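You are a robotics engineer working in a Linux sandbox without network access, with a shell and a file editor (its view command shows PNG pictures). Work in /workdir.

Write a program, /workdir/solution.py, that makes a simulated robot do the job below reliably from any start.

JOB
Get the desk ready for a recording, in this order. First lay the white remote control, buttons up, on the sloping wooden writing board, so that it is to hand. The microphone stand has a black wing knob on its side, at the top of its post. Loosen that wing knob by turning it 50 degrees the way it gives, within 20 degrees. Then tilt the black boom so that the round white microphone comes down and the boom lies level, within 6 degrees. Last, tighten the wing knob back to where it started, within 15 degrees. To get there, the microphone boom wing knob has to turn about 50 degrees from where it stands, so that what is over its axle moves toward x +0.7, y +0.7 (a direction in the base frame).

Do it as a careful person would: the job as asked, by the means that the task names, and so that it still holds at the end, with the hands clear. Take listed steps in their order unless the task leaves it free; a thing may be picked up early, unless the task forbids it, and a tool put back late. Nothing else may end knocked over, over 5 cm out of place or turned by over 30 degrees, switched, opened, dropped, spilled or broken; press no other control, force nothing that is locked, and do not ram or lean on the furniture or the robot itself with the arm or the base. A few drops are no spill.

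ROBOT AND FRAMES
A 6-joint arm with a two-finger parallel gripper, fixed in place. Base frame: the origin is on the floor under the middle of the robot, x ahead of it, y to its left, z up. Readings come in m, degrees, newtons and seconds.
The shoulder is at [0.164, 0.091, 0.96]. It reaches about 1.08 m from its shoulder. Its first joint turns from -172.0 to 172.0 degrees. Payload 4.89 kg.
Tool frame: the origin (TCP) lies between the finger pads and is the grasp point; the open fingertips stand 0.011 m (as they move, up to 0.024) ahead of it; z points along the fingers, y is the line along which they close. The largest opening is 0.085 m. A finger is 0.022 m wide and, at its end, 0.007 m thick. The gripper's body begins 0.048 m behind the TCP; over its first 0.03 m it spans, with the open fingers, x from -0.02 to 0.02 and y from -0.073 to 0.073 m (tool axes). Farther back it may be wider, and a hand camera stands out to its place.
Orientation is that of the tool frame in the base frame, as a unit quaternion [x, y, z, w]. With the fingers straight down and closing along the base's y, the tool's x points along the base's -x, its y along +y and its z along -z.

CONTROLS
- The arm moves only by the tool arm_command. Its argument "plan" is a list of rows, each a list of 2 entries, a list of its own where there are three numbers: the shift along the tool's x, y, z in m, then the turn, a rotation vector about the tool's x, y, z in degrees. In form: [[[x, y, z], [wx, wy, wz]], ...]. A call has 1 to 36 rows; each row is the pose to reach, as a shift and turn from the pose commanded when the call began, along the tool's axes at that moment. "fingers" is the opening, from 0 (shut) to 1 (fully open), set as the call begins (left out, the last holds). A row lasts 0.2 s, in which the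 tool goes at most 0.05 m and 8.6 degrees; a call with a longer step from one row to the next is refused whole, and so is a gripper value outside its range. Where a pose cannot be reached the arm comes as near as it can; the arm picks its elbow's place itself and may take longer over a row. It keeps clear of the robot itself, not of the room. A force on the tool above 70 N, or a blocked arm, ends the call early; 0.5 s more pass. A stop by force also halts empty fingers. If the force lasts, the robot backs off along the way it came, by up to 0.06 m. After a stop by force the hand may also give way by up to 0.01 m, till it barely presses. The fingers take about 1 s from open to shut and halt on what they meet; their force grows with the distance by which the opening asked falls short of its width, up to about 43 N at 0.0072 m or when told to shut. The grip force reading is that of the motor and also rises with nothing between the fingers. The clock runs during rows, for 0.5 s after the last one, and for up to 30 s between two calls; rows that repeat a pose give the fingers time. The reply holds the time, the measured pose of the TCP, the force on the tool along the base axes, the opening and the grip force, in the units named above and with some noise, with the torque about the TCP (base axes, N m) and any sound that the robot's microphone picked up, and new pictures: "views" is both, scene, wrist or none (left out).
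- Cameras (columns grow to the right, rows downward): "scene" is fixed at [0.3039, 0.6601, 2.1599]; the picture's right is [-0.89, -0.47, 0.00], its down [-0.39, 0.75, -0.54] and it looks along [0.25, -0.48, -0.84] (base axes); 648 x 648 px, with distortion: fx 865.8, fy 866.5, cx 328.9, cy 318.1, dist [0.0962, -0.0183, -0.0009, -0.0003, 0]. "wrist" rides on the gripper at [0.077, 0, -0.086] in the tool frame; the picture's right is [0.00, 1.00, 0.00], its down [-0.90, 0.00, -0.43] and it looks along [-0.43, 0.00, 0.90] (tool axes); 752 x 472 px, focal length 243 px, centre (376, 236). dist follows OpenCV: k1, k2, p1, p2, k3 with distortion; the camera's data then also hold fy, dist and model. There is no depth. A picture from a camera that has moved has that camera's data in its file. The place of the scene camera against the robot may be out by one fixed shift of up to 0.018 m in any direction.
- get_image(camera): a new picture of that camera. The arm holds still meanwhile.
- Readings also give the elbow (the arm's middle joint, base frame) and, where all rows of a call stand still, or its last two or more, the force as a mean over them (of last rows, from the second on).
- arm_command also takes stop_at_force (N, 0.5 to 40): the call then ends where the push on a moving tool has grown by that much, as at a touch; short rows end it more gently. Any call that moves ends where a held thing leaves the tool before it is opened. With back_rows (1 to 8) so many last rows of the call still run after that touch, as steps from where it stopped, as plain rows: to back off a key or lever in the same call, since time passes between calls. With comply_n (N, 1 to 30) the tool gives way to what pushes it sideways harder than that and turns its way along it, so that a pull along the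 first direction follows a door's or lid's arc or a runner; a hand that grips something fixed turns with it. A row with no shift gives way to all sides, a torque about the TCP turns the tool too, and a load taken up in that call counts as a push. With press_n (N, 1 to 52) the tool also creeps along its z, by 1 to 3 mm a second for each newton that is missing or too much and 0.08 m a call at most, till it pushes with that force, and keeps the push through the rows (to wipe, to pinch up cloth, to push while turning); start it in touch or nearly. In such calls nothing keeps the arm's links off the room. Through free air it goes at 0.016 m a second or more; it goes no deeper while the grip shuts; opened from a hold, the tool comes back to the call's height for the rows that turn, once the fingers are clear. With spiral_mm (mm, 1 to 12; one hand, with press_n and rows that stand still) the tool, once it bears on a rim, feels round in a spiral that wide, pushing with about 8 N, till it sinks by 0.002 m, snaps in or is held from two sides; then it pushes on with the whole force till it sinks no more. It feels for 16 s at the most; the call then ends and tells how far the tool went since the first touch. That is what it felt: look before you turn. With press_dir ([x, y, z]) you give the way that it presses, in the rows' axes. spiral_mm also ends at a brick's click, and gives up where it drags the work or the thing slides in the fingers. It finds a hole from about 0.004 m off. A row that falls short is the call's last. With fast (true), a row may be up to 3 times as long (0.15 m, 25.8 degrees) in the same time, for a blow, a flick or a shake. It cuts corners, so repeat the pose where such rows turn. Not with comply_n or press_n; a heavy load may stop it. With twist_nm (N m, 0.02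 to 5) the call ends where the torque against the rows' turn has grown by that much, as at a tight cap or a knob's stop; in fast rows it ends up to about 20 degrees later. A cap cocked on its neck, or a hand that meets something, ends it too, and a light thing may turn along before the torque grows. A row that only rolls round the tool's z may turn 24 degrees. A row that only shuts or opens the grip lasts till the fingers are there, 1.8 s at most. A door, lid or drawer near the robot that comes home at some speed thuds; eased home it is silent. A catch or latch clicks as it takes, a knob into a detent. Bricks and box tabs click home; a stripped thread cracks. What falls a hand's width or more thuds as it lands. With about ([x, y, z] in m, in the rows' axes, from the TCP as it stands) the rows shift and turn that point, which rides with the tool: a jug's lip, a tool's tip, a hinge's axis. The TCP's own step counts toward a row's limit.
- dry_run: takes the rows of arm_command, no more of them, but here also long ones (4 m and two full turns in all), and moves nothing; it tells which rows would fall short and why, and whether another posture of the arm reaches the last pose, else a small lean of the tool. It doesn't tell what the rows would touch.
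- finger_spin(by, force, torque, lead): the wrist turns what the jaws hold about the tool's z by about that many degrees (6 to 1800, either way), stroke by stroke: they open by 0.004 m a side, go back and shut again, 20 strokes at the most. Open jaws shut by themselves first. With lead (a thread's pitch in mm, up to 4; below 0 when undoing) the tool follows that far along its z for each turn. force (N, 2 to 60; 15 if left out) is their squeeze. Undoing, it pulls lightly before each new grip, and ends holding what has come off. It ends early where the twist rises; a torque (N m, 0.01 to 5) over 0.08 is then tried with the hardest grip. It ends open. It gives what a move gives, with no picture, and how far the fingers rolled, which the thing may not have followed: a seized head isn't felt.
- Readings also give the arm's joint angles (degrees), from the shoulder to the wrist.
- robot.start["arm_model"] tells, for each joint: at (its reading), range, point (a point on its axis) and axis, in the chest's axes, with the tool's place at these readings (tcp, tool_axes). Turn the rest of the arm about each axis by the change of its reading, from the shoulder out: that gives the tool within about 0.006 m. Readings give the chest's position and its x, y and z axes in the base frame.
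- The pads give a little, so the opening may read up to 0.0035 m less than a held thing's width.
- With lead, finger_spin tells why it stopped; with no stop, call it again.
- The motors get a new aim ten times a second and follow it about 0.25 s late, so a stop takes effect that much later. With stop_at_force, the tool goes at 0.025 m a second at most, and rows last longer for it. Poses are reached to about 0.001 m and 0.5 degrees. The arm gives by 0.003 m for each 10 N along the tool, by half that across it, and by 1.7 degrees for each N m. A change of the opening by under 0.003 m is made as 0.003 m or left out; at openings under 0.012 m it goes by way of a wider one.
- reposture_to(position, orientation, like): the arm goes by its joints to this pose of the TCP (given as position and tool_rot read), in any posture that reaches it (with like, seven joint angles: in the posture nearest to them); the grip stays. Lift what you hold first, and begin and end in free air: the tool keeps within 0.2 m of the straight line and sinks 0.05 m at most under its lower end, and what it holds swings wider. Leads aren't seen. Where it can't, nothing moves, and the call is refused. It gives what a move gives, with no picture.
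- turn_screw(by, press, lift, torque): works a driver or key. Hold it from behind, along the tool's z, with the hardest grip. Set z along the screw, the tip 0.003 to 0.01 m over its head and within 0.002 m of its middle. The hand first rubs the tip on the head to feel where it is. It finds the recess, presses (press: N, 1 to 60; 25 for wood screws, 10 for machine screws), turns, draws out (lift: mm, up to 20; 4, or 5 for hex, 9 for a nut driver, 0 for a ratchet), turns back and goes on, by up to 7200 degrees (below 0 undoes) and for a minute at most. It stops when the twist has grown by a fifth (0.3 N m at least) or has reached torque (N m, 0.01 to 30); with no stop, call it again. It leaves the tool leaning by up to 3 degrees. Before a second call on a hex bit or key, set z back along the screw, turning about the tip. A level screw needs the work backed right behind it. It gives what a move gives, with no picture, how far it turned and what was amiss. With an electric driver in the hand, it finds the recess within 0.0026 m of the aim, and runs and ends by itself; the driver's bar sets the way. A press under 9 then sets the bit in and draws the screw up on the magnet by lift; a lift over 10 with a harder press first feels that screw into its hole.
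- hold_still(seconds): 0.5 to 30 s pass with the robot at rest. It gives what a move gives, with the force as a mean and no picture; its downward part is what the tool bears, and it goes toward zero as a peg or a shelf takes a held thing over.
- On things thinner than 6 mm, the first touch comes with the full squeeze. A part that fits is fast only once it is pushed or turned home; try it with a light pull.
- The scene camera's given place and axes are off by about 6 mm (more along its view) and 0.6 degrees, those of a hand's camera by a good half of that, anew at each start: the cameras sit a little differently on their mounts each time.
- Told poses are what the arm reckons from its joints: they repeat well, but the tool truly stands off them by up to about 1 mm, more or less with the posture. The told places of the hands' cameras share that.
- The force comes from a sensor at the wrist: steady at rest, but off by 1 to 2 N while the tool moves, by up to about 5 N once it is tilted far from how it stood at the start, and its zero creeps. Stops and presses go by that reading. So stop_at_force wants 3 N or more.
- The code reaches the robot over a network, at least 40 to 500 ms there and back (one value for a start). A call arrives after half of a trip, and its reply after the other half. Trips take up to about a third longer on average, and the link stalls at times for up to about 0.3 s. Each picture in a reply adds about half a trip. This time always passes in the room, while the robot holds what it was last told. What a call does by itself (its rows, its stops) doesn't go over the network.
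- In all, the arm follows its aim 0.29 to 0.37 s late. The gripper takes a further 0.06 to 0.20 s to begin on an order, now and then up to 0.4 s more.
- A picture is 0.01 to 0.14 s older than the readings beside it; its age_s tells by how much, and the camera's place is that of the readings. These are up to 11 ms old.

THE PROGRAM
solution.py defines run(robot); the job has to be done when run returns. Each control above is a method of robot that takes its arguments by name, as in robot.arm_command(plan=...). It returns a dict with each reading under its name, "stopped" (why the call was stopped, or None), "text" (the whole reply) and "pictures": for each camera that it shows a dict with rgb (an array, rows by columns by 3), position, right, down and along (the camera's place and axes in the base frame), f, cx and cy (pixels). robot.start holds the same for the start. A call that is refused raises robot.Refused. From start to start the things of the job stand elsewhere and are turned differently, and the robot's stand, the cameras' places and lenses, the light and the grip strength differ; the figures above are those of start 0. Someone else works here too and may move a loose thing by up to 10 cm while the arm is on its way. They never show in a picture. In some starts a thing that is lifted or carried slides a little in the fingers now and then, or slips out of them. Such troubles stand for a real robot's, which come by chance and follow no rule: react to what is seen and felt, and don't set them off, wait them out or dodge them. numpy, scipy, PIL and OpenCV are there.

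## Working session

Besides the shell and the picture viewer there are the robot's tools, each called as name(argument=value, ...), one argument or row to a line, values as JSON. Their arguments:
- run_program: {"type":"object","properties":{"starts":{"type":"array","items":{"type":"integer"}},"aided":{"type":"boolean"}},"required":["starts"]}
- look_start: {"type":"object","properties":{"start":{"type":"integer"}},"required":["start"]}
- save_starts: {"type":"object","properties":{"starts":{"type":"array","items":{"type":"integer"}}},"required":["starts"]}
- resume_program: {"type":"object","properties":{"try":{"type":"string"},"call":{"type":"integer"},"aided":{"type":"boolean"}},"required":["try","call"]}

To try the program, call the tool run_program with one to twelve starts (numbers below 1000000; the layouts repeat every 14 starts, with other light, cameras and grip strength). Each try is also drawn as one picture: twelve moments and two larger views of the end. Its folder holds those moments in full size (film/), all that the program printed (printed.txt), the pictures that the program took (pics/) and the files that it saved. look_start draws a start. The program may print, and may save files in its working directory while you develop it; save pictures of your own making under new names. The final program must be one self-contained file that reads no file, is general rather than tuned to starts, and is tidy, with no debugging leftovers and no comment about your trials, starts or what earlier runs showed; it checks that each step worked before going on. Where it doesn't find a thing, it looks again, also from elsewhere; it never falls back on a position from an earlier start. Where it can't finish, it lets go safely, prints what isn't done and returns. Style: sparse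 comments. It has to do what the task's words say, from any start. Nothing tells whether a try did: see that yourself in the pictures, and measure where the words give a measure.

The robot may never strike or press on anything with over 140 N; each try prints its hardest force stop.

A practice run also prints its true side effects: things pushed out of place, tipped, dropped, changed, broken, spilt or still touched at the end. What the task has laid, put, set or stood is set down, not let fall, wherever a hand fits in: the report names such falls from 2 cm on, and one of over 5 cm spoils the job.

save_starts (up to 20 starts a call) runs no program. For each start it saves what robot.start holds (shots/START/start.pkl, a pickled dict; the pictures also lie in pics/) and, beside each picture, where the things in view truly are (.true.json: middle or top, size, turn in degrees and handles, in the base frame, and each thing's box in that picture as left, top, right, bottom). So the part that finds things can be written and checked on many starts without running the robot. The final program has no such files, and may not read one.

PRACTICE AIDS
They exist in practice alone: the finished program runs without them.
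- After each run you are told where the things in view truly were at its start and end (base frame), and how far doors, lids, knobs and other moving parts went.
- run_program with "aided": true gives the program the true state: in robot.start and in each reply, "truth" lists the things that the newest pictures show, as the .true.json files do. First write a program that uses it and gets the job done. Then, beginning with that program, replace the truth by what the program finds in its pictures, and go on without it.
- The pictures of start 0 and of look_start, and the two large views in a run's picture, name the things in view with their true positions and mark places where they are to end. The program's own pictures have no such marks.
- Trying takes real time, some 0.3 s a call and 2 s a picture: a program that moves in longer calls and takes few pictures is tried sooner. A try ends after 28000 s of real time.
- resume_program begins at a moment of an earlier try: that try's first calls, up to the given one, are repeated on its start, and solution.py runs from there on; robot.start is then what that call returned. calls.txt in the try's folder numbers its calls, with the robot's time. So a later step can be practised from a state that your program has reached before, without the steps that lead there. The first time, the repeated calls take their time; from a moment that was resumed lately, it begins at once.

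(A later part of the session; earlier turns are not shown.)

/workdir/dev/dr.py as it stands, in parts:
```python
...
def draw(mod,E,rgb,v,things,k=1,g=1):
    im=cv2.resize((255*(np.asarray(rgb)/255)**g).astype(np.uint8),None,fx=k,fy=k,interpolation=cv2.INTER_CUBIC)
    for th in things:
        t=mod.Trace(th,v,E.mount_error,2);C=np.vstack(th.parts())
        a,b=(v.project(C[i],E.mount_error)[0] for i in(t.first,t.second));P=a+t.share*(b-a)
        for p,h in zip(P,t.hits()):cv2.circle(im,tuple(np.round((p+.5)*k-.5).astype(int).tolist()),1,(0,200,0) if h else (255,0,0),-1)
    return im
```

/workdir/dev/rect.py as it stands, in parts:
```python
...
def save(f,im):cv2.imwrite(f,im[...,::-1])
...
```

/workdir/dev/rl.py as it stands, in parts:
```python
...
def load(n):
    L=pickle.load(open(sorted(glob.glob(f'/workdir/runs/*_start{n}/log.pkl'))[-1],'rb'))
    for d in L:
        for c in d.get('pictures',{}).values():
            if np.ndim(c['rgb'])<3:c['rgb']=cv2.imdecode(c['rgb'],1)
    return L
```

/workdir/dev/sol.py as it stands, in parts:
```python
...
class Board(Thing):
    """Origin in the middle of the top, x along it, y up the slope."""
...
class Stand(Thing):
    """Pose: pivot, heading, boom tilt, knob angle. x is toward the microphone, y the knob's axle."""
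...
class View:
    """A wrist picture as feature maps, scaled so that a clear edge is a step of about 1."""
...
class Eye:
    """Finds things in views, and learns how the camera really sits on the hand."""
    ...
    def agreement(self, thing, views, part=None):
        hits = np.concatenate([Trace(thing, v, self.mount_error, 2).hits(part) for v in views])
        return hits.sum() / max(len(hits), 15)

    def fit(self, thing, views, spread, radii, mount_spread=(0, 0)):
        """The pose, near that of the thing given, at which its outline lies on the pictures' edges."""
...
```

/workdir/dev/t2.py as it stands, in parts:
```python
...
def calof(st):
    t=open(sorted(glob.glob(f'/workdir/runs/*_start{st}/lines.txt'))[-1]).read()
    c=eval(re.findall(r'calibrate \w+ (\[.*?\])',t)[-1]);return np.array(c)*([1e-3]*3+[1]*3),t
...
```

run_program(
  starts=[110,111,112,113,114,115,116,117,118,119,120,122],
)

```text
start 110: the program ran to its end; ended at 191 s after 75 calls; force stops 0; side effects: none; picture: runs/009_start110/film.png
truly, at the start (base frame, m): white remote control middle [0.765, -0.016, 0.715], turned 72.0 degrees; wooden writing slope middle [1.009, -0.352, 0.742], turned -53.0 degrees; microphone boom wing knob middle [0.6, 0.285, 0.979], turned to 0.0 degrees (shut 0.0, open 90.0); microphone boom middle [0.639, 0.271, 1.013], turned to 25.0 degrees (shut 0.0, open 35.0)
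truly, at the end (base frame, m): white remote control middle [0.968, -0.38, 0.748], turned 38.0 degrees; wooden writing slope middle [1.01, -0.352, 0.742], turned -53.0 degrees; microphone boom wing knob middle [0.6, 0.285, 0.979], turned to 0.3 degrees (shut 0.0, open 90.0); microphone boom middle [0.648, 0.28, 1.003], turned to 0.2 degrees (shut 0.0, open 35.0); microphone boom swivel middle [0.62, 0.265, 0.977], turned to -0.2 degrees (shut 0.0, open 60.0)
truly, parts that move: microphone boom wing knob turns from 0 (shut) to 90 (open) degrees: 0 at the start, 0 to 49.9 on the way, 0.3 at the end; microphone boom turns from 0 (shut) to 35 (open) degrees: 25 at the start, 0.2 to 25 on the way, 0.2 at the end; microphone boom swivel turns from 0 (shut) to 60 (open) degrees: -0 at the start, -0.2 to 0.1 on the way, -0.2 at the end; pop filter turns from 0 (shut) to 45 (open) degrees: 0 at the start, 0 to 0 on the way, 0 at the end; microphone turns from 0 (shut) to 30 (open) degrees: -0 at the start, -0.3 to -0 on the way, -0.3 at the end; white remote's mode button slides from 0 (shut) to 1 (open) mm: -0 at the start, -0 to -0 on the way, -0 at the end; white remote's cooler button slides from 0 (shut) to 1 (open) mm: -0 at the start, -0 to -0 on the way, -0 at the end; white remote's warmer button slides from 0 (shut) to 1 (open) mm: -0 at the start, -0 to -0 on the way, -0 at the end
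The remote lies on the board, the boom is level and the knob is tight.

start 111: the program ran to its end; ended at 225 s after 75 calls; force stops 0; side effects: none; picture: runs/009_start111/film.png
truly, at the start (base frame, m): white remote control middle [0.73, -0.051, 0.715], turned 72.0 degrees; wooden writing slope middle [0.996, -0.43, 0.741], turned -42.0 degrees; microphone boom wing knob middle [0.565, 0.249, 0.979], turned to 0.0 degrees (shut 0.0, open 90.0); microphone boom middle [0.603, 0.236, 1.013], turned to 25.0 degrees (shut 0.0, open 35.0); microphone boom swivel middle [0.585, 0.229, 0.977], turned to -0.0 degrees (shut 0.0, open 60.0); microphone lead loop middle [0.679, 0.371, 1.074]; microphone middle [0.738, 0.358, 1.117], turned to -0.0 degrees (shut 0.0, open 30.0); pop filter middle [0.776, 0.31, 1.127], turned to 0.0 degrees (shut 0.0, open 45.0); microphone back plug middle [0.699, 0.396, 1.103], turned -45.0 degrees; left speaker grille middle [0.803, 0.111, 0.849], turned -44.0 degrees; microphone stand middle [0.607, 0.244, 0.834], turned -45.0 degrees
truly, at the end (base frame, m): white remote control middle [0.937, -0.453, 0.745], turned 48.0 degrees; wooden writing slope middle [0.996, -0.43, 0.741], turned -42.0 degrees; microphone boom wing knob middle [0.565, 0.25, 0.979], turned to 0.1 degrees (shut 0.0, open 90.0); microphone boom middle [0.612, 0.244, 1.003], turned to 1.0 degrees (shut 0.0, open 35.0); microphone boom swivel middle [0.585, 0.229, 0.977], turned to -0.2 degrees (shut 0.0, open 60.0); microphone lead loop middle [0.697, 0.387, 0.998]
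truly, parts that move: microphone boom wing knob turns from 0 (shut) to 90 (open) degrees: 0 at the start, 0 to 49.8 on the way, 0.1 at the end; microphone boom turns from 0 (shut) to 35 (open) degrees: 25 at the start, 1 to 25 on the way, 1 at the end; microphone boom swivel turns from 0 (shut) to 60 (open) degrees: -0 at the start, -0.2 to -0 on the way, -0.2 at the end; microphone turns from 0 (shut) to 30 (open) degrees: -0 at the start, -0.3 to -0 on the way, -0.3 at the end; pop filter turns from 0 (shut) to 45 (open) degrees: 0 at the start, 0 to 0 on the way, 0 at the end; white remote's mode button slides from 0 (shut) to 1 (open) mm: -0 at the start, -0 to -0 on the way, -0 at the end; white remote's cooler button slides from 0 (shut) to 1 (open) mm: -0 at the start, -0 to -0 on the way, -0 at the end; white remote's warmer button slides from 0 (shut) to 1 (open) mm: -0 at the start, -0 to -0 on the way, -0 at the end
The remote lies on the board, the boom is level and the knob is tight.

start 112: the program ran to its end; ended at 173 s after 66 calls; force stops 0; side effects: none; picture: runs/009_start112/film.png
truly, at the start (base frame, m): white remote control middle [0.801, -0.051, 0.715], turned 72.0 degrees; wooden writing slope middle [1.015, -0.337, 0.742], turned -55.0 degrees; microphone boom wing knob middle [0.635, 0.249, 0.979], turned to 0.0 degrees (shut 0.0, open 90.0); microphone boom middle [0.674, 0.236, 1.013], turned to 25.0 degrees (shut 0.0, open 35.0); microphone boom swivel middle [0.656, 0.229, 0.977], turned to -0.0 degrees (shut 0.0, open 60.0); microphone lead loop middle [0.75, 0.371, 1.074]; pop filter middle [0.847, 0.31, 1.127], turned to 0.0 degrees (shut 0.0, open 45.0); microphone middle [0.809, 0.358, 1.117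], turned to -0.0 degrees (shut 0.0, open 30.0); microphone back plug middle [0.77, 0.396, 1.103], turned -45.0 degrees
truly, at the end (base frame, m): white remote control middle [0.972, -0.366, 0.748], turned 36.0 degrees; wooden writing slope middle [1.015, -0.337, 0.742], turned -55.0 degrees; microphone boom wing knob middle [0.635, 0.25, 0.979], turned to 0.8 degrees (shut 0.0, open 90.0); microphone boom middle [0.683, 0.244, 1.003], turned to 0.4 degrees (shut 0.0, open 35.0); microphone boom swivel middle [0.656, 0.229, 0.977], turned to -0.3 degrees (shut 0.0, open 60.0)
truly, parts that move: microphone boom wing knob turns from 0 (shut) to 90 (open) degrees: 0 at the start, 0 to 49.8 on the way, 0.8 at the end; microphone boom turns from 0 (shut) to 35 (open) degrees: 25 at the start, 0.4 to 25 on the way, 0.4 at the end; microphone boom swivel turns from 0 (shut) to 60 (open) degrees: -0 at the start, -0.3 to -0 on the way, -0.3 at the end; pop filter turns from 0 (shut) to 45 (open) degrees: 0 at the start, 0 to 0 on the way, 0 at the end; microphone turns from 0 (shut) to 30 (open) degrees: -0 at the start, -0.3 to -0 on the way, -0.3 at the end; white remote's mode button slides from 0 (shut) to 1 (open) mm: -0 at the start, -0 to -0 on the way, -0 at the end; white remote's warmer button slides from 0 (shut) to 1 (open) mm: -0 at the start, -0 to -0 on the way, -0 at the end; white remote's cooler button slides from 0 (shut) to 1 (open) mm: -0 at the start, -0 to -0 on the way, -0 at the end
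The remote lies on the board, the boom is level and the knob is tight.

start 113: the program ran to its end; ended at 192 s after 67 calls; force stops 0; side effects: none; picture: runs/009_start113/film.png
truly, at the start (base frame, m): white remote control middle [0.801, 0.02, 0.715], turned 72.0 degrees; wooden writing slope middle [0.982, -0.277, 0.741], turned -41.0 degrees; microphone boom wing knob middle [0.635, 0.32, 0.979], turned to 0.0 degrees (shut 0.0, open 90.0); microphone boom middle [0.674, 0.307, 1.013], turned to 25.0 degrees (shut 0.0, open 35.0); microphone boom swivel middle [0.656, 0.3, 0.977], turned to -0.0 degrees (shut 0.0, open 60.0); pop filter middle [0.847, 0.381, 1.127], turned to 0.0 degrees (shut 0.0, open 45.0); microphone lead loop middle [0.75, 0.442, 1.074]; microphone middle [0.809, 0.429, 1.117], turned to -0.0 degrees (shut 0.0, open 30.0)
truly, at the end (base frame, m): white remote control middle [0.942, -0.317, 0.745], turned 49.0 degrees; wooden writing slope middle [0.982, -0.277, 0.741], turned -41.0 degrees; microphone boom wing knob middle [0.635, 0.321, 0.979], turned to 1.9 degrees (shut 0.0, open 90.0); microphone boom middle [0.683, 0.315, 1.003], turned to 0.7 degrees (shut 0.0, open 35.0); microphone boom swivel middle [0.656, 0.3, 0.977], turned to -0.1 degrees (shut 0.0, open 60.0)
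truly, parts that move: microphone boom wing knob turns from 0 (shut) to 90 (open) degrees: 0 at the start, 0 to 49.9 on the way, 1.9 at the end; microphone boom turns from 0 (shut) to 35 (open) degrees: 25 at the start, 0.7 to 25 on the way, 0.7 at the end; microphone boom swivel turns from 0 (shut) to 60 (open) degrees: -0 at the start, -0.1 to -0 on the way, -0.1 at the end; pop filter turns from 0 (shut) to 45 (open) degrees: 0 at the start, 0 to 0 on the way, 0 at the end; microphone turns from 0 (shut) to 30 (open) degrees: -0 at the start, -0.3 to -0 on the way, -0.3 at the end; white remote's mode button slides from 0 (shut) to 1 (open) mm: -0 at the start, -0 to -0 on the way, -0 at the end; white remote's cooler button slides from 0 (shut) to 1 (open) mm: -0 at the start, -0 to -0 on the way, -0 at the end; white remote's warmer button slides from 0 (shut) to 1 (open) mm: -0 at the start, -0 to -0 on the way, -0 at the end
The remote lies on the board, the boom is level and the knob is tight.

start 114: the program ran to its end; ended at 196 s after 70 calls; force stops 0; side effects: none; picture: runs/009_start114/film.png
truly, at the start (base frame, m): white remote control middle [0.73, -0.051, 0.715], turned 72.0 degrees; wooden writing slope middle [0.963, -0.377, 0.741], turned -50.0 degrees; microphone boom wing knob middle [0.565, 0.25, 0.979], turned to 0.0 degrees (shut 0.0, open 90.0); microphone boom middle [0.603, 0.236, 1.013], turned to 25.0 degrees (shut 0.0, open 35.0)
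truly, at the end (base frame, m): white remote control middle [0.922, -0.412, 0.746], turned 40.0 degrees; wooden writing slope middle [0.963, -0.377, 0.741], turned -50.0 degrees; microphone boom wing knob middle [0.565, 0.25, 0.979], turned to 1.8 degrees (shut 0.0, open 90.0); microphone boom middle [0.612, 0.245, 1.003], turned to 0.3 degrees (shut 0.0, open 35.0); microphone boom swivel middle [0.585, 0.229, 0.977], turned to -0.6 degrees (shut 0.0, open 60.0)
truly, parts that move: microphone boom wing knob turns from 0 (shut) to 90 (open) degrees: 0 at the start, 0 to 49.9 on the way, 1.8 at the end; microphone boom turns from 0 (shut) to 35 (open) degrees: 25 at the start, 0.3 to 25 on the way, 0.3 at the end; microphone boom swivel turns from 0 (shut) to 60 (open) degrees: -0 at the start, -0.6 to -0 on the way, -0.6 at the end; pop filter turns from 0 (shut) to 45 (open) degrees: 0 at the start, 0 to 0 on the way, -0 at the end; microphone turns from 0 (shut) to 30 (open) degrees: -0 at the start, -0.3 to -0 on the way, -0.3 at the end; white remote's mode button slides from 0 (shut) to 1 (open) mm: -0 at the start, -0 to -0 on the way, -0 at the end; white remote's warmer button slides from 0 (shut) to 1 (open) mm: -0 at the start, -0 to -0 on the way, -0 at the end; white remote's cooler button slides from 0 (shut) to 1 (open) mm: -0 at the start, -0 to -0 on the way, -0 at the end
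The remote lies on the board, the boom is level and the knob is tight.

start 115: the program ran to its end; ended at 172 s after 68 calls; force stops 0; side effects: none; picture: runs/009_start115/film.png
truly, at the start (base frame, m): white remote control middle [0.765, -0.016, 0.715], turned 72.0 degrees; wooden writing slope middle [1.038, -0.403, 0.742], turned -65.0 degrees; microphone boom wing knob middle [0.6, 0.285, 0.979], turned to 0.0 degrees (shut 0.0, open 90.0); microphone boom middle [0.639, 0.271, 1.013], turned to 25.0 degrees (shut 0.0, open 35.0)
truly, at the end (base frame, m): white remote control middle [0.96, -0.391, 0.745], turned 25.0 degrees; wooden writing slope middle [1.039, -0.403, 0.742], turned -65.0 degrees; microphone boom wing knob middle [0.6, 0.285, 0.979], turned to 0.7 degrees (shut 0.0, open 90.0); microphone boom middle [0.648, 0.28, 1.003], turned to 0.1 degrees (shut 0.0, open 35.0); microphone boom swivel middle [0.62, 0.264, 0.977], turned to -0.5 degrees (shut 0.0, open 60.0)
truly, parts that move: microphone boom wing knob turns from 0 (shut) to 90 (open) degrees: 0 at the start, 0 to 49.7 on the way, 0.7 at the end; microphone boom turns from 0 (shut) to 35 (open) degrees: 25 at the start, 0.1 to 25 on the way, 0.1 at the end; microphone boom swivel turns from 0 (shut) to 60 (open) degrees: -0 at the start, -0.5 to -0 on the way, -0.5 at the end; pop filter turns from 0 (shut) to 45 (open) degrees: 0 at the start, 0 to 0 on the way, -0 at the end; microphone turns from 0 (shut) to 30 (open) degrees: -0 at the start, -0.3 to -0 on the way, -0.3 at the end; white remote's mode button slides from 0 (shut) to 1 (open) mm: -0 at the start, -0 to -0 on the way, -0 at the end; white remote's cooler button slides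 from 0 (shut) to 1 (open) mm: -0 at the start, -0 to -0 on the way, -0 at the end; white remote's warmer button slides from 0 (shut) to 1 (open) mm: -0 at the start, -0 to -0 on the way, -0 at the end
The remote lies on the board, the boom is level and the knob is tight.

start 116: the program ran to its end; ended at 167 s after 67 calls; force stops 0; side effects: none; picture: runs/009_start116/film.png
truly, at the start (base frame, m): white remote control middle [0.765, 0.055, 0.715], turned 72.0 degrees; wooden writing slope middle [1.001, -0.219, 0.742], turned -50.0 degrees; microphone boom wing knob middle [0.6, 0.356, 0.979], turned to 0.0 degrees (shut 0.0, open 90.0); microphone boom middle [0.639, 0.342, 1.013], turned to 25.0 degrees (shut 0.0, open 35.0); microphone boom swivel middle [0.62, 0.335, 0.977], turned to -0.0 degrees (shut 0.0, open 60.0)
truly, at the end (base frame, m): white remote control middle [0.963, -0.256, 0.748], turned 40.0 degrees; wooden writing slope middle [1.001, -0.219, 0.742], turned -50.0 degrees; microphone boom wing knob middle [0.6, 0.356, 0.979], turned to 2.8 degrees (shut 0.0, open 90.0); microphone boom middle [0.647, 0.351, 1.003], turned to 0.8 degrees (shut 0.0, open 35.0); microphone boom swivel middle [0.62, 0.336, 0.977], turned to -0.5 degrees (shut 0.0, open 60.0)
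truly, parts that move: microphone boom wing knob turns from 0 (shut) to 90 (open) degrees: 0 at the start, 0 to 50.4 on the way, 2.8 at the end; microphone boom turns from 0 (shut) to 35 (open) degrees: 25 at the start, 0.8 to 25 on the way, 0.8 at the end; microphone boom swivel turns from 0 (shut) to 60 (open) degrees: -0 at the start, -0.5 to -0 on the way, -0.5 at the end; white remote's mode button slides from 0 (shut) to 1 (open) mm: -0 at the start, -0 to -0 on the way, -0 at the end; white remote's cooler button slides from 0 (shut) to 1 (open) mm: -0 at the start, -0 to -0 on the way, -0 at the end; white remote's warmer button slides from 0 (shut) to 1 (open) mm: -0 at the start, -0 to -0 on the way, -0 at the end; white remote's on button slides from 0 (shut) to 1 (open) mm: -0 at the start, -0 to -0 on the way, -0 at the end; blue key fob's button slides from 0 (shut) to 4 (open) mm: -0 at the start, -0 to -0 on the way, -0 at the end
The remote lies on the board, the boom is level and the knob is tight.

start 117: the program ran to its end; ended at 185 s after 69 calls; force stops 0; side effects: none; picture: runs/009_start117/film.png
truly, at the start (base frame, m): white remote control middle [0.73, 0.02, 0.715], turned 72.0 degrees; wooden writing slope middle [0.956, -0.323, 0.741], turned -35.0 degrees; microphone boom wing knob middle [0.565, 0.32, 0.979], turned to 0.0 degrees (shut 0.0, open 90.0); microphone boom middle [0.603, 0.306, 1.013], turned to 25.0 degrees (shut 0.0, open 35.0); microphone boom swivel middle [0.585, 0.3, 0.977], turned to -0.0 degrees (shut 0.0, open 60.0)
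truly, at the end (base frame, m): white remote control middle [0.927, -0.363, 0.746], turned 55.0 degrees; wooden writing slope middle [0.956, -0.323, 0.741], turned -35.0 degrees; microphone boom wing knob middle [0.565, 0.32, 0.979], turned to 0.4 degrees (shut 0.0, open 90.0); microphone boom middle [0.612, 0.315, 1.003], turned to 1.7 degrees (shut 0.0, open 35.0); microphone boom swivel middle [0.585, 0.3, 0.977], turned to -0.2 degrees (shut 0.0, open 60.0)
truly, parts that move: microphone boom wing knob turns from 0 (shut) to 90 (open) degrees: 0 at the start, 0 to 48.1 on the way, 0.4 at the end; microphone boom turns from 0 (shut) to 35 (open) degrees: 25 at the start, 1.7 to 25 on the way, 1.7 at the end; microphone boom swivel turns from 0 (shut) to 60 (open) degrees: -0 at the start, -0.2 to -0 on the way, -0.2 at the end; pop filter turns from 0 (shut) to 45 (open) degrees: 0 at the start, 0 to 0 on the way, -0 at the end; microphone turns from 0 (shut) to 30 (open) degrees: -0 at the start, -0.3 to -0 on the way, -0.3 at the end; white remote's mode button slides from 0 (shut) to 1 (open) mm: -0 at the start, -0 to -0 on the way, -0 at the end; white remote's cooler button slides from 0 (shut) to 1 (open) mm: -0 at the start, -0 to -0 on the way, -0 at the end; white remote's warmer button slides from 0 (shut) to 1 (open) mm: -0 at the start, -0 to -0 on the way, -0 at the end
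The remote lies on the board, the boom is level and the knob is tight.

start 118: the program ran to its end; ended at 191 s after 66 calls; force stops 0; side effects: none; picture: runs/009_start118/film.png
truly, at the start (base frame, m): white remote control middle [0.765, 0.055, 0.715], turned 72.0 degrees; wooden writing slope middle [0.941, -0.23, 0.741], turned -51.0 degrees; microphone boom wing knob middle [0.6, 0.356, 0.979], turned to 0.0 degrees (shut 0.0, open 90.0); microphone boom middle [0.639, 0.342, 1.013], turned to 25.0 degrees (shut 0.0, open 35.0); microphone boom swivel middle [0.62, 0.335, 0.977], turned to -0.0 degrees (shut 0.0, open 60.0)
truly, at the end (base frame, m): white remote control middle [0.899, -0.264, 0.746], turned 39.0 degrees; wooden writing slope middle [0.941, -0.23, 0.741], turned -51.0 degrees; microphone boom wing knob middle [0.6, 0.356, 0.979], turned to 1.6 degrees (shut 0.0, open 90.0); microphone boom middle [0.647, 0.351, 1.003], turned to 1.0 degrees (shut 0.0, open 35.0); microphone boom swivel middle [0.62, 0.335, 0.977], turned to -0.4 degrees (shut 0.0, open 60.0)
truly, parts that move: microphone boom wing knob turns from 0 (shut) to 90 (open) degrees: 0 at the start, 0 to 50.1 on the way, 1.6 at the end; microphone boom turns from 0 (shut) to 35 (open) degrees: 25 at the start, 1 to 25 on the way, 1 at the end; microphone boom swivel turns from 0 (shut) to 60 (open) degrees: -0 at the start, -0.4 to -0 on the way, -0.4 at the end; white remote's mode button slides from 0 (shut) to 1 (open) mm: -0 at the start, -0 to -0 on the way, -0 at the end; white remote's cooler button slides from 0 (shut) to 1 (open) mm: -0 at the start, -0 to -0 on the way, -0 at the end; white remote's warmer button slides from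 0 (shut) to 1 (open) mm: -0 at the start, -0 to -0 on the way, -0 at the end; white remote's on button slides from 0 (shut) to 1 (open) mm: -0 at the start, -0 to -0 on the way, -0 at the end; blue key fob's button slides from 0 (shut) to 4 (open) mm: -0 at the start, -0 to -0 on the way, -0 at the end
The remote lies on the board, the boom is level and the knob is tight.

start 119: the program ran to its end; ended at 124 s after 40 calls; force stops 0; side effects: none; picture: runs/009_start119/film.png
truly, at the start (base frame, m): white remote control middle [0.695, -0.016, 0.715], turned 72.0 degrees; wooden writing slope middle [0.909, -0.353, 0.741], turned -38.0 degrees; microphone boom wing knob middle [0.529, 0.285, 0.979], turned to 0.0 degrees (shut 0.0, open 90.0); microphone boom middle [0.568, 0.271, 1.013], turned to 25.0 degrees (shut 0.0, open 35.0)
truly, at the end (base frame, m): white remote control middle [0.875, -0.394, 0.746], turned 52.0 degrees; wooden writing slope middle [0.909, -0.353, 0.741], turned -38.0 degrees; microphone boom wing knob middle [0.529, 0.285, 0.979], turned to 0.0 degrees (shut 0.0, open 90.0); microphone boom middle [0.568, 0.271, 1.013], turned to 25.0 degrees (shut 0.0, open 35.0); microphone boom swivel middle [0.549, 0.265, 0.977], turned to -0.0 degrees (shut 0.0, open 60.0); pop filter middle [0.741, 0.346, 1.127], turned to 0.0 degrees (shut 0.0, open 45.0); microphone middle [0.703, 0.394, 1.117], turned to -0.0 degrees (shut 0.0, open 30.0); microphone lead loop middle [0.644, 0.406, 1.074]; microphone back plug middle [0.664, 0.431, 1.103], turned -45.0 degrees
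truly, parts that move: microphone boom wing knob turns from 0 (shut) to 90 (open) degrees: 0 at the start, 0 to 0 on the way, 0 at the end; microphone boom turns from 0 (shut) to 35 (open) degrees: 25 at the start, 25 to 25 on the way, 25 at the end; microphone boom swivel turns from 0 (shut) to 60 (open) degrees: -0 at the start, -0 to -0 on the way, -0 at the end; pop filter turns from 0 (shut) to 45 (open) degrees: 0 at the start, 0 to 0 on the way, 0 at the end; microphone turns from 0 (shut) to 30 (open) degrees: -0 at the start, -0 to -0 on the way, -0 at the end; white remote's mode button slides from 0 (shut) to 1 (open) mm: -0 at the start, -0 to -0 on the way, -0 at the end; white remote's cooler button slides from 0 (shut) to 1 (open) mm: -0 at the start, -0 to -0 on the way, -0 at the end; white remote's warmer button slides from 0 (shut) to 1 (open) mm: -0 at the start, -0 to -0 on the way, -0 at the end
Stopped: cannot make out the microphone stand and its knob. Not done: loosen the wing knob; level the boom; tighten the wing knob; check that the remote still lies on the board

start 120: the program ran to its end; ended at 176 s after 67 calls; force stops 0; side effects: none; picture: runs/009_start120/film.png
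truly, at the start (base frame, m): white remote control middle [0.765, -0.016, 0.715], turned 72.0 degrees; wooden writing slope middle [1.011, -0.366, 0.741], turned -46.0 degrees; microphone boom wing knob middle [0.6, 0.285, 0.979], turned to 0.0 degrees (shut 0.0, open 90.0); microphone boom middle [0.639, 0.271, 1.013], turned to 25.0 degrees (shut 0.0, open 35.0); microphone boom swivel middle [0.62, 0.265, 0.977], turned to -0.0 degrees (shut 0.0, open 60.0)
truly, at the end (base frame, m): white remote control middle [0.972, -0.401, 0.746], turned 44.0 degrees; wooden writing slope middle [1.011, -0.366, 0.741], turned -46.0 degrees; microphone boom wing knob middle [0.6, 0.285, 0.979], turned to 0.8 degrees (shut 0.0, open 90.0); microphone boom middle [0.647, 0.28, 1.003], turned to 0.7 degrees (shut 0.0, open 35.0); microphone boom swivel middle [0.62, 0.265, 0.977], turned to -0.2 degrees (shut 0.0, open 60.0)
truly, parts that move: microphone boom wing knob turns from 0 (shut) to 90 (open) degrees: 0 at the start, 0 to 49.6 on the way, 0.8 at the end; microphone boom turns from 0 (shut) to 35 (open) degrees: 25 at the start, 0.7 to 25 on the way, 0.7 at the end; microphone boom swivel turns from 0 (shut) to 60 (open) degrees: -0 at the start, -0.2 to -0 on the way, -0.2 at the end; pop filter turns from 0 (shut) to 45 (open) degrees: 0 at the start, 0 to 0 on the way, 0 at the end; microphone turns from 0 (shut) to 30 (open) degrees: -0 at the start, -0.3 to -0 on the way, -0.3 at the end; white remote's mode button slides from 0 (shut) to 1 (open) mm: -0 at the start, -0 to -0 on the way, -0 at the end; white remote's warmer button slides from 0 (shut) to 1 (open) mm: -0 at the start, -0 to -0 on the way, -0 at the end; white remote's cooler button slides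 from 0 (shut) to 1 (open) mm: -0 at the start, -0 to -0 on the way, -0 at the end
The remote lies on the board, the boom is level and the knob is tight.

start 122: the program ran to its end; ended at 178 s after 70 calls; force stops 0; side effects: none; picture: runs/009_start122/film.png
truly, at the start (base frame, m): white remote control middle [0.801, 0.02, 0.715], turned 72.0 degrees; wooden writing slope middle [1.075, -0.366, 0.741], turned -45.0 degrees; microphone boom wing knob middle [0.635, 0.32, 0.979], turned to 0.0 degrees (shut 0.0, open 90.0); microphone boom middle [0.674, 0.307, 1.013], turned to 25.0 degrees (shut 0.0, open 35.0)
truly, at the end (base frame, m): white remote control middle [0.973, -0.365, 0.742], turned 44.0 degrees; wooden writing slope middle [1.075, -0.366, 0.741], turned -45.0 degrees; microphone boom wing knob middle [0.635, 0.32, 0.979], turned to 2.9 degrees (shut 0.0, open 90.0); microphone boom middle [0.683, 0.315, 1.003], turned to 0.6 degrees (shut 0.0, open 35.0); microphone boom swivel middle [0.656, 0.3, 0.977], turned to -0.1 degrees (shut 0.0, open 60.0)
truly, parts that move: microphone boom wing knob turns from 0 (shut) to 90 (open) degrees: 0 at the start, 0 to 49.6 on the way, 2.9 at the end; microphone boom turns from 0 (shut) to 35 (open) degrees: 25 at the start, 0.6 to 25 on the way, 0.6 at the end; microphone boom swivel turns from 0 (shut) to 60 (open) degrees: -0 at the start, -0.1 to -0 on the way, -0.1 at the end; white remote's mode button slides from 0 (shut) to 1 (open) mm: -0 at the start, -0 to -0 on the way, -0 at the end; white remote's cooler button slides from 0 (shut) to 1 (open) mm: -0 at the start, -0 to -0 on the way, -0 at the end; white remote's warmer button slides from 0 (shut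) to 1 (open) mm: -0 at the start, -0 to -0 on the way, -0 at the end; white remote's on button slides from 0 (shut) to 1 (open) mm: -0 at the start, -0 to -0 on the way, -0 at the end; orange key fob's button slides from 0 (shut) to 4 (open) mm: -0 at the start, -0 to -0 on the way, -0 at the end
The remote lies on the board, the boom is level and the knob is tight.
```

```bash
cd /workdir/runs; grep -n "" 009_start119/lines.txt | sed -n '1,8p;28,80p' | cut -c1-170; for s in 110 111; do echo == $s; sed -n '1,/approach_stand/p' 009_start$s/lines.txt | cut -c1-170 | tail -n +8; done
```

```text
1:0 t3 survey p[0.6005, -0.1698, 1.2795] F[-1.1, 0.4, 0.4] w0.0851 0.0 PIC  
2:    calibrate True [1.3, -0.6, -0.9, -0.1, 0.1, 0.2] [0.83, 0.62]
3:1 t5 search<survey p[0.5999, -0.1703, 1.2801] F[-0.9, -1.0, 0.2] w0.0851 0.1 PIC  
4:2 t8 search<survey p[0.5297, 0.0797, 1.2808] F[-0.1, -1.5, -0.2] w0.0851 0.1 PIC  
5:    find_stand [0.5501, 0.26, 0.9803] [54.3, 21.1, 0.0] [0.35, 0.47]
6:    find_board [0.9069, -0.3558, 0.7497] [322.1, -0.1, 10.2] [0.85, 0.82]
7:    find_remote [0.6943, -0.0174, 0.7085] [-18.1, 0.9, -0.1] [0.94]
8:3 t16 grip_remote<lay_remote p[0.6872, -0.0149, 0.8214] F[-1.6, -2.0, 0.3] w0.0643 0.1 PIC  
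28:14 t58 hop<carry p[0.8672, -0.393, 0.7811] F[-1.6, -2.1, -0.6] w0.0403 41.5 PIC  
29:    follow_remote [0.8772, -0.3953, 0.7525] [-38.6, -0.3, 10.8] [0.69]
30:15 t61 set_down<carry p[0.8671, -0.3926, 0.7679] F[-1.9, -2.1, -0.4] w0.0403 41.6  stopped in row 10: the force on the tool changed by as much  
31:16 t63 set_fingers<carry p[0.8668, -0.3919, 0.768] F[-1.5, -2.6, 0.0] w0.064 0.1   
32:17 t65 look_back<lay_remote p[0.8669, -0.3921, 0.8182] F[-1.5, -2.3, -0.1] w0.064 0.0   
33:18 t67 look_back<lay_remote p[0.7897, -0.3716, 0.9182] F[-1.4, -2.2, 0.2] w0.0851 0.1 PIC  
34:    find_remote [0.8745, -0.3943, 0.7407] [-37.9, 0.6, 9.7] [0.92]
35:19 t71 approach_stand<loosen_knob p[0.5401, 0.1088, 1.2195] F[-0.3, 0.0, -0.1] w0.0851 0.0 PIC  
36:    follow_stand [0.5497, 0.2599, 0.9803] [54.8, 21.3, 0.0] [0.5]
37:20 t73 measure_stand<approach_stand p[0.5253, 0.2771, 1.1399] F[-0.2, -0.5, 0.2] w0.0851 0.1 PIC  
38:    follow_stand None
39:21 t76 rise<search p[0.5251, 0.277, 1.2799] F[0.0, 0.2, -0.5] w0.0851 0.1   
40:22 t79 search<approach_stand p[0.5999, -0.1699, 1.2803] F[-0.4, -1.1, 0.1] w0.0851 0.0 PIC  
41:23 t82 search<approach_stand p[0.5299, 0.0803, 1.2802] F[0.1, -1.3, 0.0] w0.0851 0.0 PIC  
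42:    find_stand [0.5501, 0.2608, 0.9796] [54.2, 22.3, 0.0] [0.35, 0.46]
43:24 t85 approach_stand<loosen_knob p[0.5394, 0.1083, 1.2194] F[0.1, -0.7, 0.4] w0.0851 0.0 PIC  
44:    follow_stand [0.5503, 0.2603, 0.9797] [54.2, 22.1, 0.0] [0.56]
45:25 t87 measure_stand<approach_stand p[0.5258, 0.2783, 1.1397] F[0.1, -0.4, 0.1] w0.0851 0.0 PIC  
46:    follow_stand None
47:26 t89 rise<search p[0.5255, 0.2781, 1.2804] F[0.2, -0.6, -0.1] w0.0851 0.0   
48:27 t93 search<approach_stand p[0.6013, -0.1691, 1.2811] F[-0.4, -1.0, 0.1] w0.0851 0.1 PIC  
49:28 t96 search<approach_stand p[0.5298, 0.0802, 1.2789] F[0.0, -1.7, -0.1] w0.0851 0.1 PIC  
50:    find_stand [0.5506, 0.262, 0.9795] [54.4, 22.9, 0.0] [0.37, 0.46]
51:29 t99 approach_stand<loosen_knob p[0.5403, 0.1099, 1.2191] F[0.0, -0.5, 0.0] w0.0851 0.0 PIC  
52:    follow_stand [0.5508, 0.2615, 0.9795] [54.3, 22.8, 0.0] [0.53]
53:30 t101 measure_stand<approach_stand p[0.5249, 0.2792, 1.1387] F[0.0, -0.7, 0.4] w0.0851 0.0 PIC  
54:    follow_stand None
55:31 t103 rise<search p[0.5252, 0.2788, 1.2808] F[0.1, -0.5, -0.3] w0.0851 0.0   
56:32 t107 search<approach_stand p[0.5998, -0.1705, 1.28] F[-0.6, -0.8, -0.3] w0.0851 0.1 PIC  
57:33 t110 search<approach_stand p[0.5312, 0.0808, 1.2799] F[-0.7, -1.4, 0.3] w0.0851 0.0 PIC  
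58:    find_stand [0.5506, 0.2625, 0.979] [54.3, 23.1, 0.0] [0.37, 0.42]
59:34 t113 approach_stand<loosen_knob p[0.5394, 0.1108, 1.2184] F[0.1, -0.8, 0.4] w0.0851 0.0 PIC  
60:    follow_stand [0.5509, 0.2619, 0.9791] [54.1, 22.8, 0.0] [0.56]
61:35 t115 measure_stand<approach_stand p[0.5256, 0.2799, 1.1391] F[0.0, -0.5, 0.4] w0.0851 0.0 PIC  
62:    follow_stand None
63:36 t117 rise<search p[0.5256, 0.28, 1.2803] F[-0.5, 0.0, -0.1] w0.0851 0.1   
64:37 t121 search<approach_stand p[0.6014, -0.1702, 1.28] F[-0.6, -1.2, -0.1] w0.0851 0.0 PIC  
65:38 t123 search<approach_stand p[0.5307, 0.0808, 1.2795] F[-0.2, -1.4, 0.2] w0.0851 0.0 PIC  
66:    find_stand [0.5499, 0.26, 0.9807] [53.9, 22.6, 0.0] [0.34, 0.49]
== 110
3 t16 grip_remote<lay_remote p[0.7548, -0.0143, 0.8202] F[-0.6, 0.2, 1.1] w0.0645 0.1 PIC  
    find_remote [0.7646, -0.0155, 0.7077] [-17.9, 0.4, -0.2] [0.92]
4 t20 grip_remote<lay_remote p[0.7573, -0.0124, 0.7645] F[0.2, -0.2, 0.6] w0.0645 0.2 PIC  
    find_remote [0.7649, -0.0156, 0.7079] [-17.8, 0.0, -0.1] [0.88]
5 t23 grip_remote<lay_remote p[0.7572, -0.0137, 0.7359] F[0.1, -0.3, 1.0] w0.0645 0.0 PIC  
    follow_remote [0.7661, -0.0159, 0.7073] [-17.4, -0.3, 0.1] [0.71]
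6 t25 set_fingers<grip_remote p[0.7572, -0.0137, 0.7361] F[-0.3, 0.0, 0.8] w0.0403 27.0 PIC  
    follow_remote [0.766, -0.0166, 0.7073] [-17.5, -0.3, -0.1] [0.66]
  dry reaches<choose_spot ok
7 t27 hop<carry p[0.757, -0.0137, 0.7563] F[0.4, 0.0, 0.2] w0.0065 0.9  stopped in row 5: the held thing left the tool; the commande 
8 t29 set_fingers<carry p[0.757, -0.0137, 0.7562] F[0.5, 0.2, 0.1] w0.0645 0.1   
9 t31 look_back<lay_remote p[0.7571, -0.0135, 0.8066] F[0.2, 0.1, -0.1] w0.0645 0.1   
10 t33 look_back<lay_remote p[0.6814, 0.0121, 0.9062] F[0.2, -0.1, 0.1] w0.0853 0.1 PIC  
    find_remote [0.7653, -0.0135, 0.707] [-25.0, 0.3, -0.3] [0.88]
11 t35 grip_remote<lay_remote p[0.7587, -0.0096, 0.8204] F[-0.1, 0.7, 1.0] w0.0645 0.1 PIC  
    find_remote [0.765, -0.0131, 0.7078] [-24.8, 0.4, 0.0] [0.91]
12 t38 grip_remote<lay_remote p[0.7581, -0.0098, 0.7639] F[-0.1, 0.1, 0.9] w0.0645 0.0 PIC  
    find_remote [0.7652, -0.013, 0.7077] [-24.8, 0.1, 0.1] [0.85]
13 t42 grip_remote<lay_remote p[0.7578, -0.0099, 0.7357] F[0.0, 0.1, 0.6] w0.0645 0.0 PIC  
    follow_remote [0.7662, -0.0136, 0.7076] [-24.4, -0.2, 0.3] [0.72]
14 t44 set_fingers<grip_remote p[0.7583, -0.0097, 0.7358] F[0.3, 0.5, 1.0] w0.0403 26.1 PIC  
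    follow_remote [0.7669, -0.0136, 0.7074] [-24.6, -0.4, 0.2] [0.74]
  dry reaches<choose_spot ok
15 t46 hop<carry p[0.7584, -0.0095, 0.7556] F[0.0, 0.0, -0.9] w0.0403 26.0   
16 t51 hop<carry p[0.7669, -0.1194, 0.7554] F[0.2, 0.6, -0.3] w0.0403 26.5 PIC  
    follow_remote [0.7765, -0.1237, 0.7271] [-51.2, -0.0, 10.1] [0.71]
17 t53 hop<carry p[0.7668, -0.1193, 0.7827] F[0.2, 0.6, -0.9] w0.0403 25.6   
18 t59 hop<carry p[0.833, -0.2077, 0.7816] F[-0.2, 0.6, -0.1] w0.0403 26.7 PIC  
    follow_remote [0.8417, -0.2117, 0.7539] [-52.0, 0.6, 10.1] [0.69]
19 t64 hop<carry p[0.8996, -0.2954, 0.7809] F[-0.8, 0.5, -0.1] w0.04 26.1 PIC  
    follow_remote [0.9069, -0.2971, 0.7509] [-51.7, 1.4, 10.1] [0.67]
20 t66 hop<carry p[0.8996, -0.2954, 0.7839] F[-0.1, 0.1, 0.0] w0.04 26.1   
21 t71 hop<carry p[0.9606, -0.3784, 0.7834] F[-0.2, 0.6, -0.2] w0.04 25.7 PIC  
    follow_remote [0.9673, -0.3789, 0.7522] [-52.9, 0.8, 10.8] [0.71]
22 t74 set_down<carry p[0.9623, -0.3793, 0.7724] F[-0.1, -0.5, 1.8] w0.04 26.2  stopped in row 9: the force on the tool changed by as much a 
23 t76 set_fingers<carry p[0.9617, -0.3784, 0.7725] F[0.3, -0.6, 1.0] w0.0639 0.0   
24 t77 look_back<lay_remote p[0.9621, -0.3786, 0.8221] F[-0.1, 0.0, -0.1] w0.0639 0.0   
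25 t79 look_back<lay_remote p[0.8907, -0.3434, 0.9224] F[0.6, -0.2, -0.2] w0.0853 0.0 PIC  
    find_remote [0.9672, -0.3789, 0.7429] [-52.2, 1.4, 10.1] [0.78]
26 t84 approach_stand<loosen_knob p[0.5834, 0.114, 1.2194] F[-0.5, -0.1, -0.5] w0.0853 0.0 PIC  
== 111
4 t14 survey p[0.4792, -0.0801, 1.2791] F[-0.5, 1.0, 0.0] w0.0852 0.0 PIC  
    calibrate False [-11.5, 8.6, 17.7, -0.0, 0.0, 0.0] [0.38, 0.31]
5 t17 survey p[0.5803, -0.2995, 1.2802] F[0.3, 0.6, 1.4] w0.0852 0.0 PIC  
    calibrate True [-3.3, -3.3, -2.3, -0.0, 0.1, -0.0] [0.76, 0.78]
6 t20 search<survey p[0.6009, -0.1704, 1.2798] F[1.5, 0.8, 0.6] w0.0852 0.0 PIC  
7 t23 search<survey p[0.5307, 0.0808, 1.2804] F[1.4, -0.4, 0.1] w0.0852 0.0 PIC  
    find_stand [0.5855, 0.2291, 0.9784] [45.0, 24.6, 0.0] [0.78, 0.83]
    find_board None
8 t30 search<find_board_and_remote p[0.5996, -0.1703, 1.2804] F[1.1, -0.3, 0.3] w0.0852 0.0 PIC  
    find_board None
9 t34 search<find_board_and_remote p[0.5298, 0.0799, 1.2803] F[1.7, -0.5, -0.1] w0.0852 0.0 PIC  
    find_board None
10 t39 search<find_board_and_remote p[0.4196, 0.1599, 1.2801] F[0.8, -0.1, 0.3] w0.0852 0.1 PIC  
    find_board [0.994, -0.4267, 0.748] [317.9, -0.2, 10.1] [0.59, 0.95]
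    find_remote [0.7285, -0.052, 0.7073] [-18.4, 0.2, 0.0] [0.91]
11 t46 grip_remote<lay_remote p[0.7228, -0.05, 0.8213] F[0.7, 1.0, 0.0] w0.0644 0.0 PIC  
    find_remote [0.73, -0.0511, 0.7077] [-18.2, 0.2, -0.2] [0.92]
12 t50 grip_remote<lay_remote p[0.722, -0.0491, 0.7643] F[1.1, 0.8, -0.9] w0.0644 0.0 PIC  
    find_remote [0.7302, -0.0516, 0.7074] [-18.2, -0.3, -0.1] [0.86]
13 t54 grip_remote<lay_remote p[0.7228, -0.0488, 0.7353] F[0.8, 1.1, -0.1] w0.0644 0.1 PIC  
    follow_remote [0.7315, -0.0517, 0.7066] [-18.2, -0.8, 0.0] [0.73]
14 t56 set_fingers<grip_remote p[0.7228, -0.0488, 0.7355] F[1.0, 1.1, 1.4] w0.0404 35.3 PIC  
    follow_remote [0.7316, -0.0519, 0.7067] [-18.3, -0.7, 0.3] [0.7]
  dry reaches<choose_spot short
  dry reaches<choose_spot ok
15 t59 hop<carry p[0.7227, -0.0487, 0.7526] F[1.4, 0.4, -0.5] w0.0404 36.1   
16 t65 hop<carry p[0.7178, -0.1593, 0.7525] F[2.0, 1.1, -0.5] w0.0404 35.7 PIC  
    follow_remote [0.7272, -0.1621, 0.724] [-30.9, -1.2, 5.6] [0.69]
17 t67 hop<carry p[0.718, -0.1593, 0.7545] F[1.9, 1.0, -1.3] w0.0404 35.6   
18 t72 hop<carry p[0.7128, -0.2545, 0.7543] F[0.9, 1.7, -0.4] w0.0404 35.9 PIC  
    follow_remote [0.7228, -0.2569, 0.726] [-42.3, -0.2, 10.2] [0.71]
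19 t74 hop<carry p[0.7132, -0.2547, 0.7771] F[1.4, 1.3, -0.7] w0.0404 35.1   
20 t80 hop<carry p[0.7944, -0.3283, 0.7757] F[1.6, 0.8, -1.5] w0.0404 35.7 PIC  
    follow_remote [0.8042, -0.3306, 0.7475] [-42.2, -0.1, 10.1] [0.6]
21 t86 hop<carry p[0.876, -0.4022, 0.7763] F[1.0, 0.6, -0.4] w0.0404 35.7 PIC  
    follow_remote [0.8861, -0.4046, 0.7478] [-42.3, -0.1, 10.4] [0.71]
22 t90 hop<carry p[0.9289, -0.4495, 0.7775] F[1.5, 0.9, -0.4] w0.0404 35.5 PIC  
    follow_remote [0.9384, -0.4521, 0.7489] [-42.0, 0.2, 10.2] [0.71]
23 t94 set_down<carry p[0.9296, -0.4512, 0.766] F[0.5, 0.6, 0.4] w0.0404 35.3  stopped in row 10: the force on the tool changed by as much  
24 t96 set_fingers<carry p[0.9294, -0.4501, 0.7659] F[1.4, 1.1, -0.1] w0.064 0.0   
25 t97 look_back<lay_remote p[0.9293, -0.4501, 0.8163] F[1.4, 0.7, -0.4] w0.064 0.1   
26 t100 look_back<lay_remote p[0.8534, -0.4254, 0.9161] F[1.6, 1.7, -0.5] w0.0852 0.1 PIC  
    find_remote [0.9397, -0.4525, 0.7357] [-41.9, 0.6, 10.1] [0.53]
27 t105 approach_stand<loosen_knob p[0.5498, 0.081, 1.2166] F[0.2, 0.6, -0.3] w0.0852 0.1 PIC  
```

```bash
cd /workdir/dev; head -12 ../runs/009_start111/lines.txt | grep calib; cat > t5.py <<'E'
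import sol,rl,dr,re,numpy as np,cv2
from t2 import calof
from PIL import Image
L=rl.load(119);E=sol.Eye();E.mount_error,t=calof(119)
bad=sol.Stand([0.5501,0.26,0.9803,54.3,21.1,0]);good=sol.Stand([0.5495,0.2645,0.979,45,25,0])
rows=[]
V=[sol.View(L[i]) for i in(1,2)]
print([E.agreement(good,[v]) for v in V]);g=E.fit(good,V,(.015,.015,.02,6,5,0),(4,3,2,2))[0];print(g.pose,[E.agreement(g,[v]) for v in V])
rows.append(np.hstack([dr.draw(sol,E,L[i]['pictures']['wrist']['rgb'],sol.View(L[i]),[bad]) for i in(1,2)]))
L=rl.load(111);E.mount_error,t=calof(111)
b=sol.Board([0.994,-0.4267,0.748,317.9,-0.2,10.1])
rows.append(np.hstack([L[1]['pictures']['wrist']['rgb'],dr.draw(sol,E,L[6]['pictures']['wrist']['rgb'],sol.View(L[6]),[b])]))
Image.fromarray(np.vstack(rows)).save('o.png')
E
python3 t5.py
```

```text
    calibrate False [-11.3, 8.4, 18.1, -0.0, 0.0, 0.0] [0.4, 0.35]
    calibrate False [-11.4, 8.6, 17.9, -0.0, 0.0, 0.0] [0.41, 0.32]
    calibrate False [-11.4, 8.6, 17.8, -0.0, 0.0, 0.0] [0.28, 0.32]
    calibrate False [-11.5, 8.6, 17.7, -0.0, 0.0, 0.0] [0.38, 0.31]
    calibrate True [-3.3, -3.3, -2.3, -0.0, 0.1, -0.0] [0.76, 0.78]
[np.float64(0.725609756097561), np.float64(0.7641509433962265)]
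[ 0.6  0.3  1.  44.8 25.   0. ] [np.float64(0.7393939393939394), np.float64(0.8)]
```

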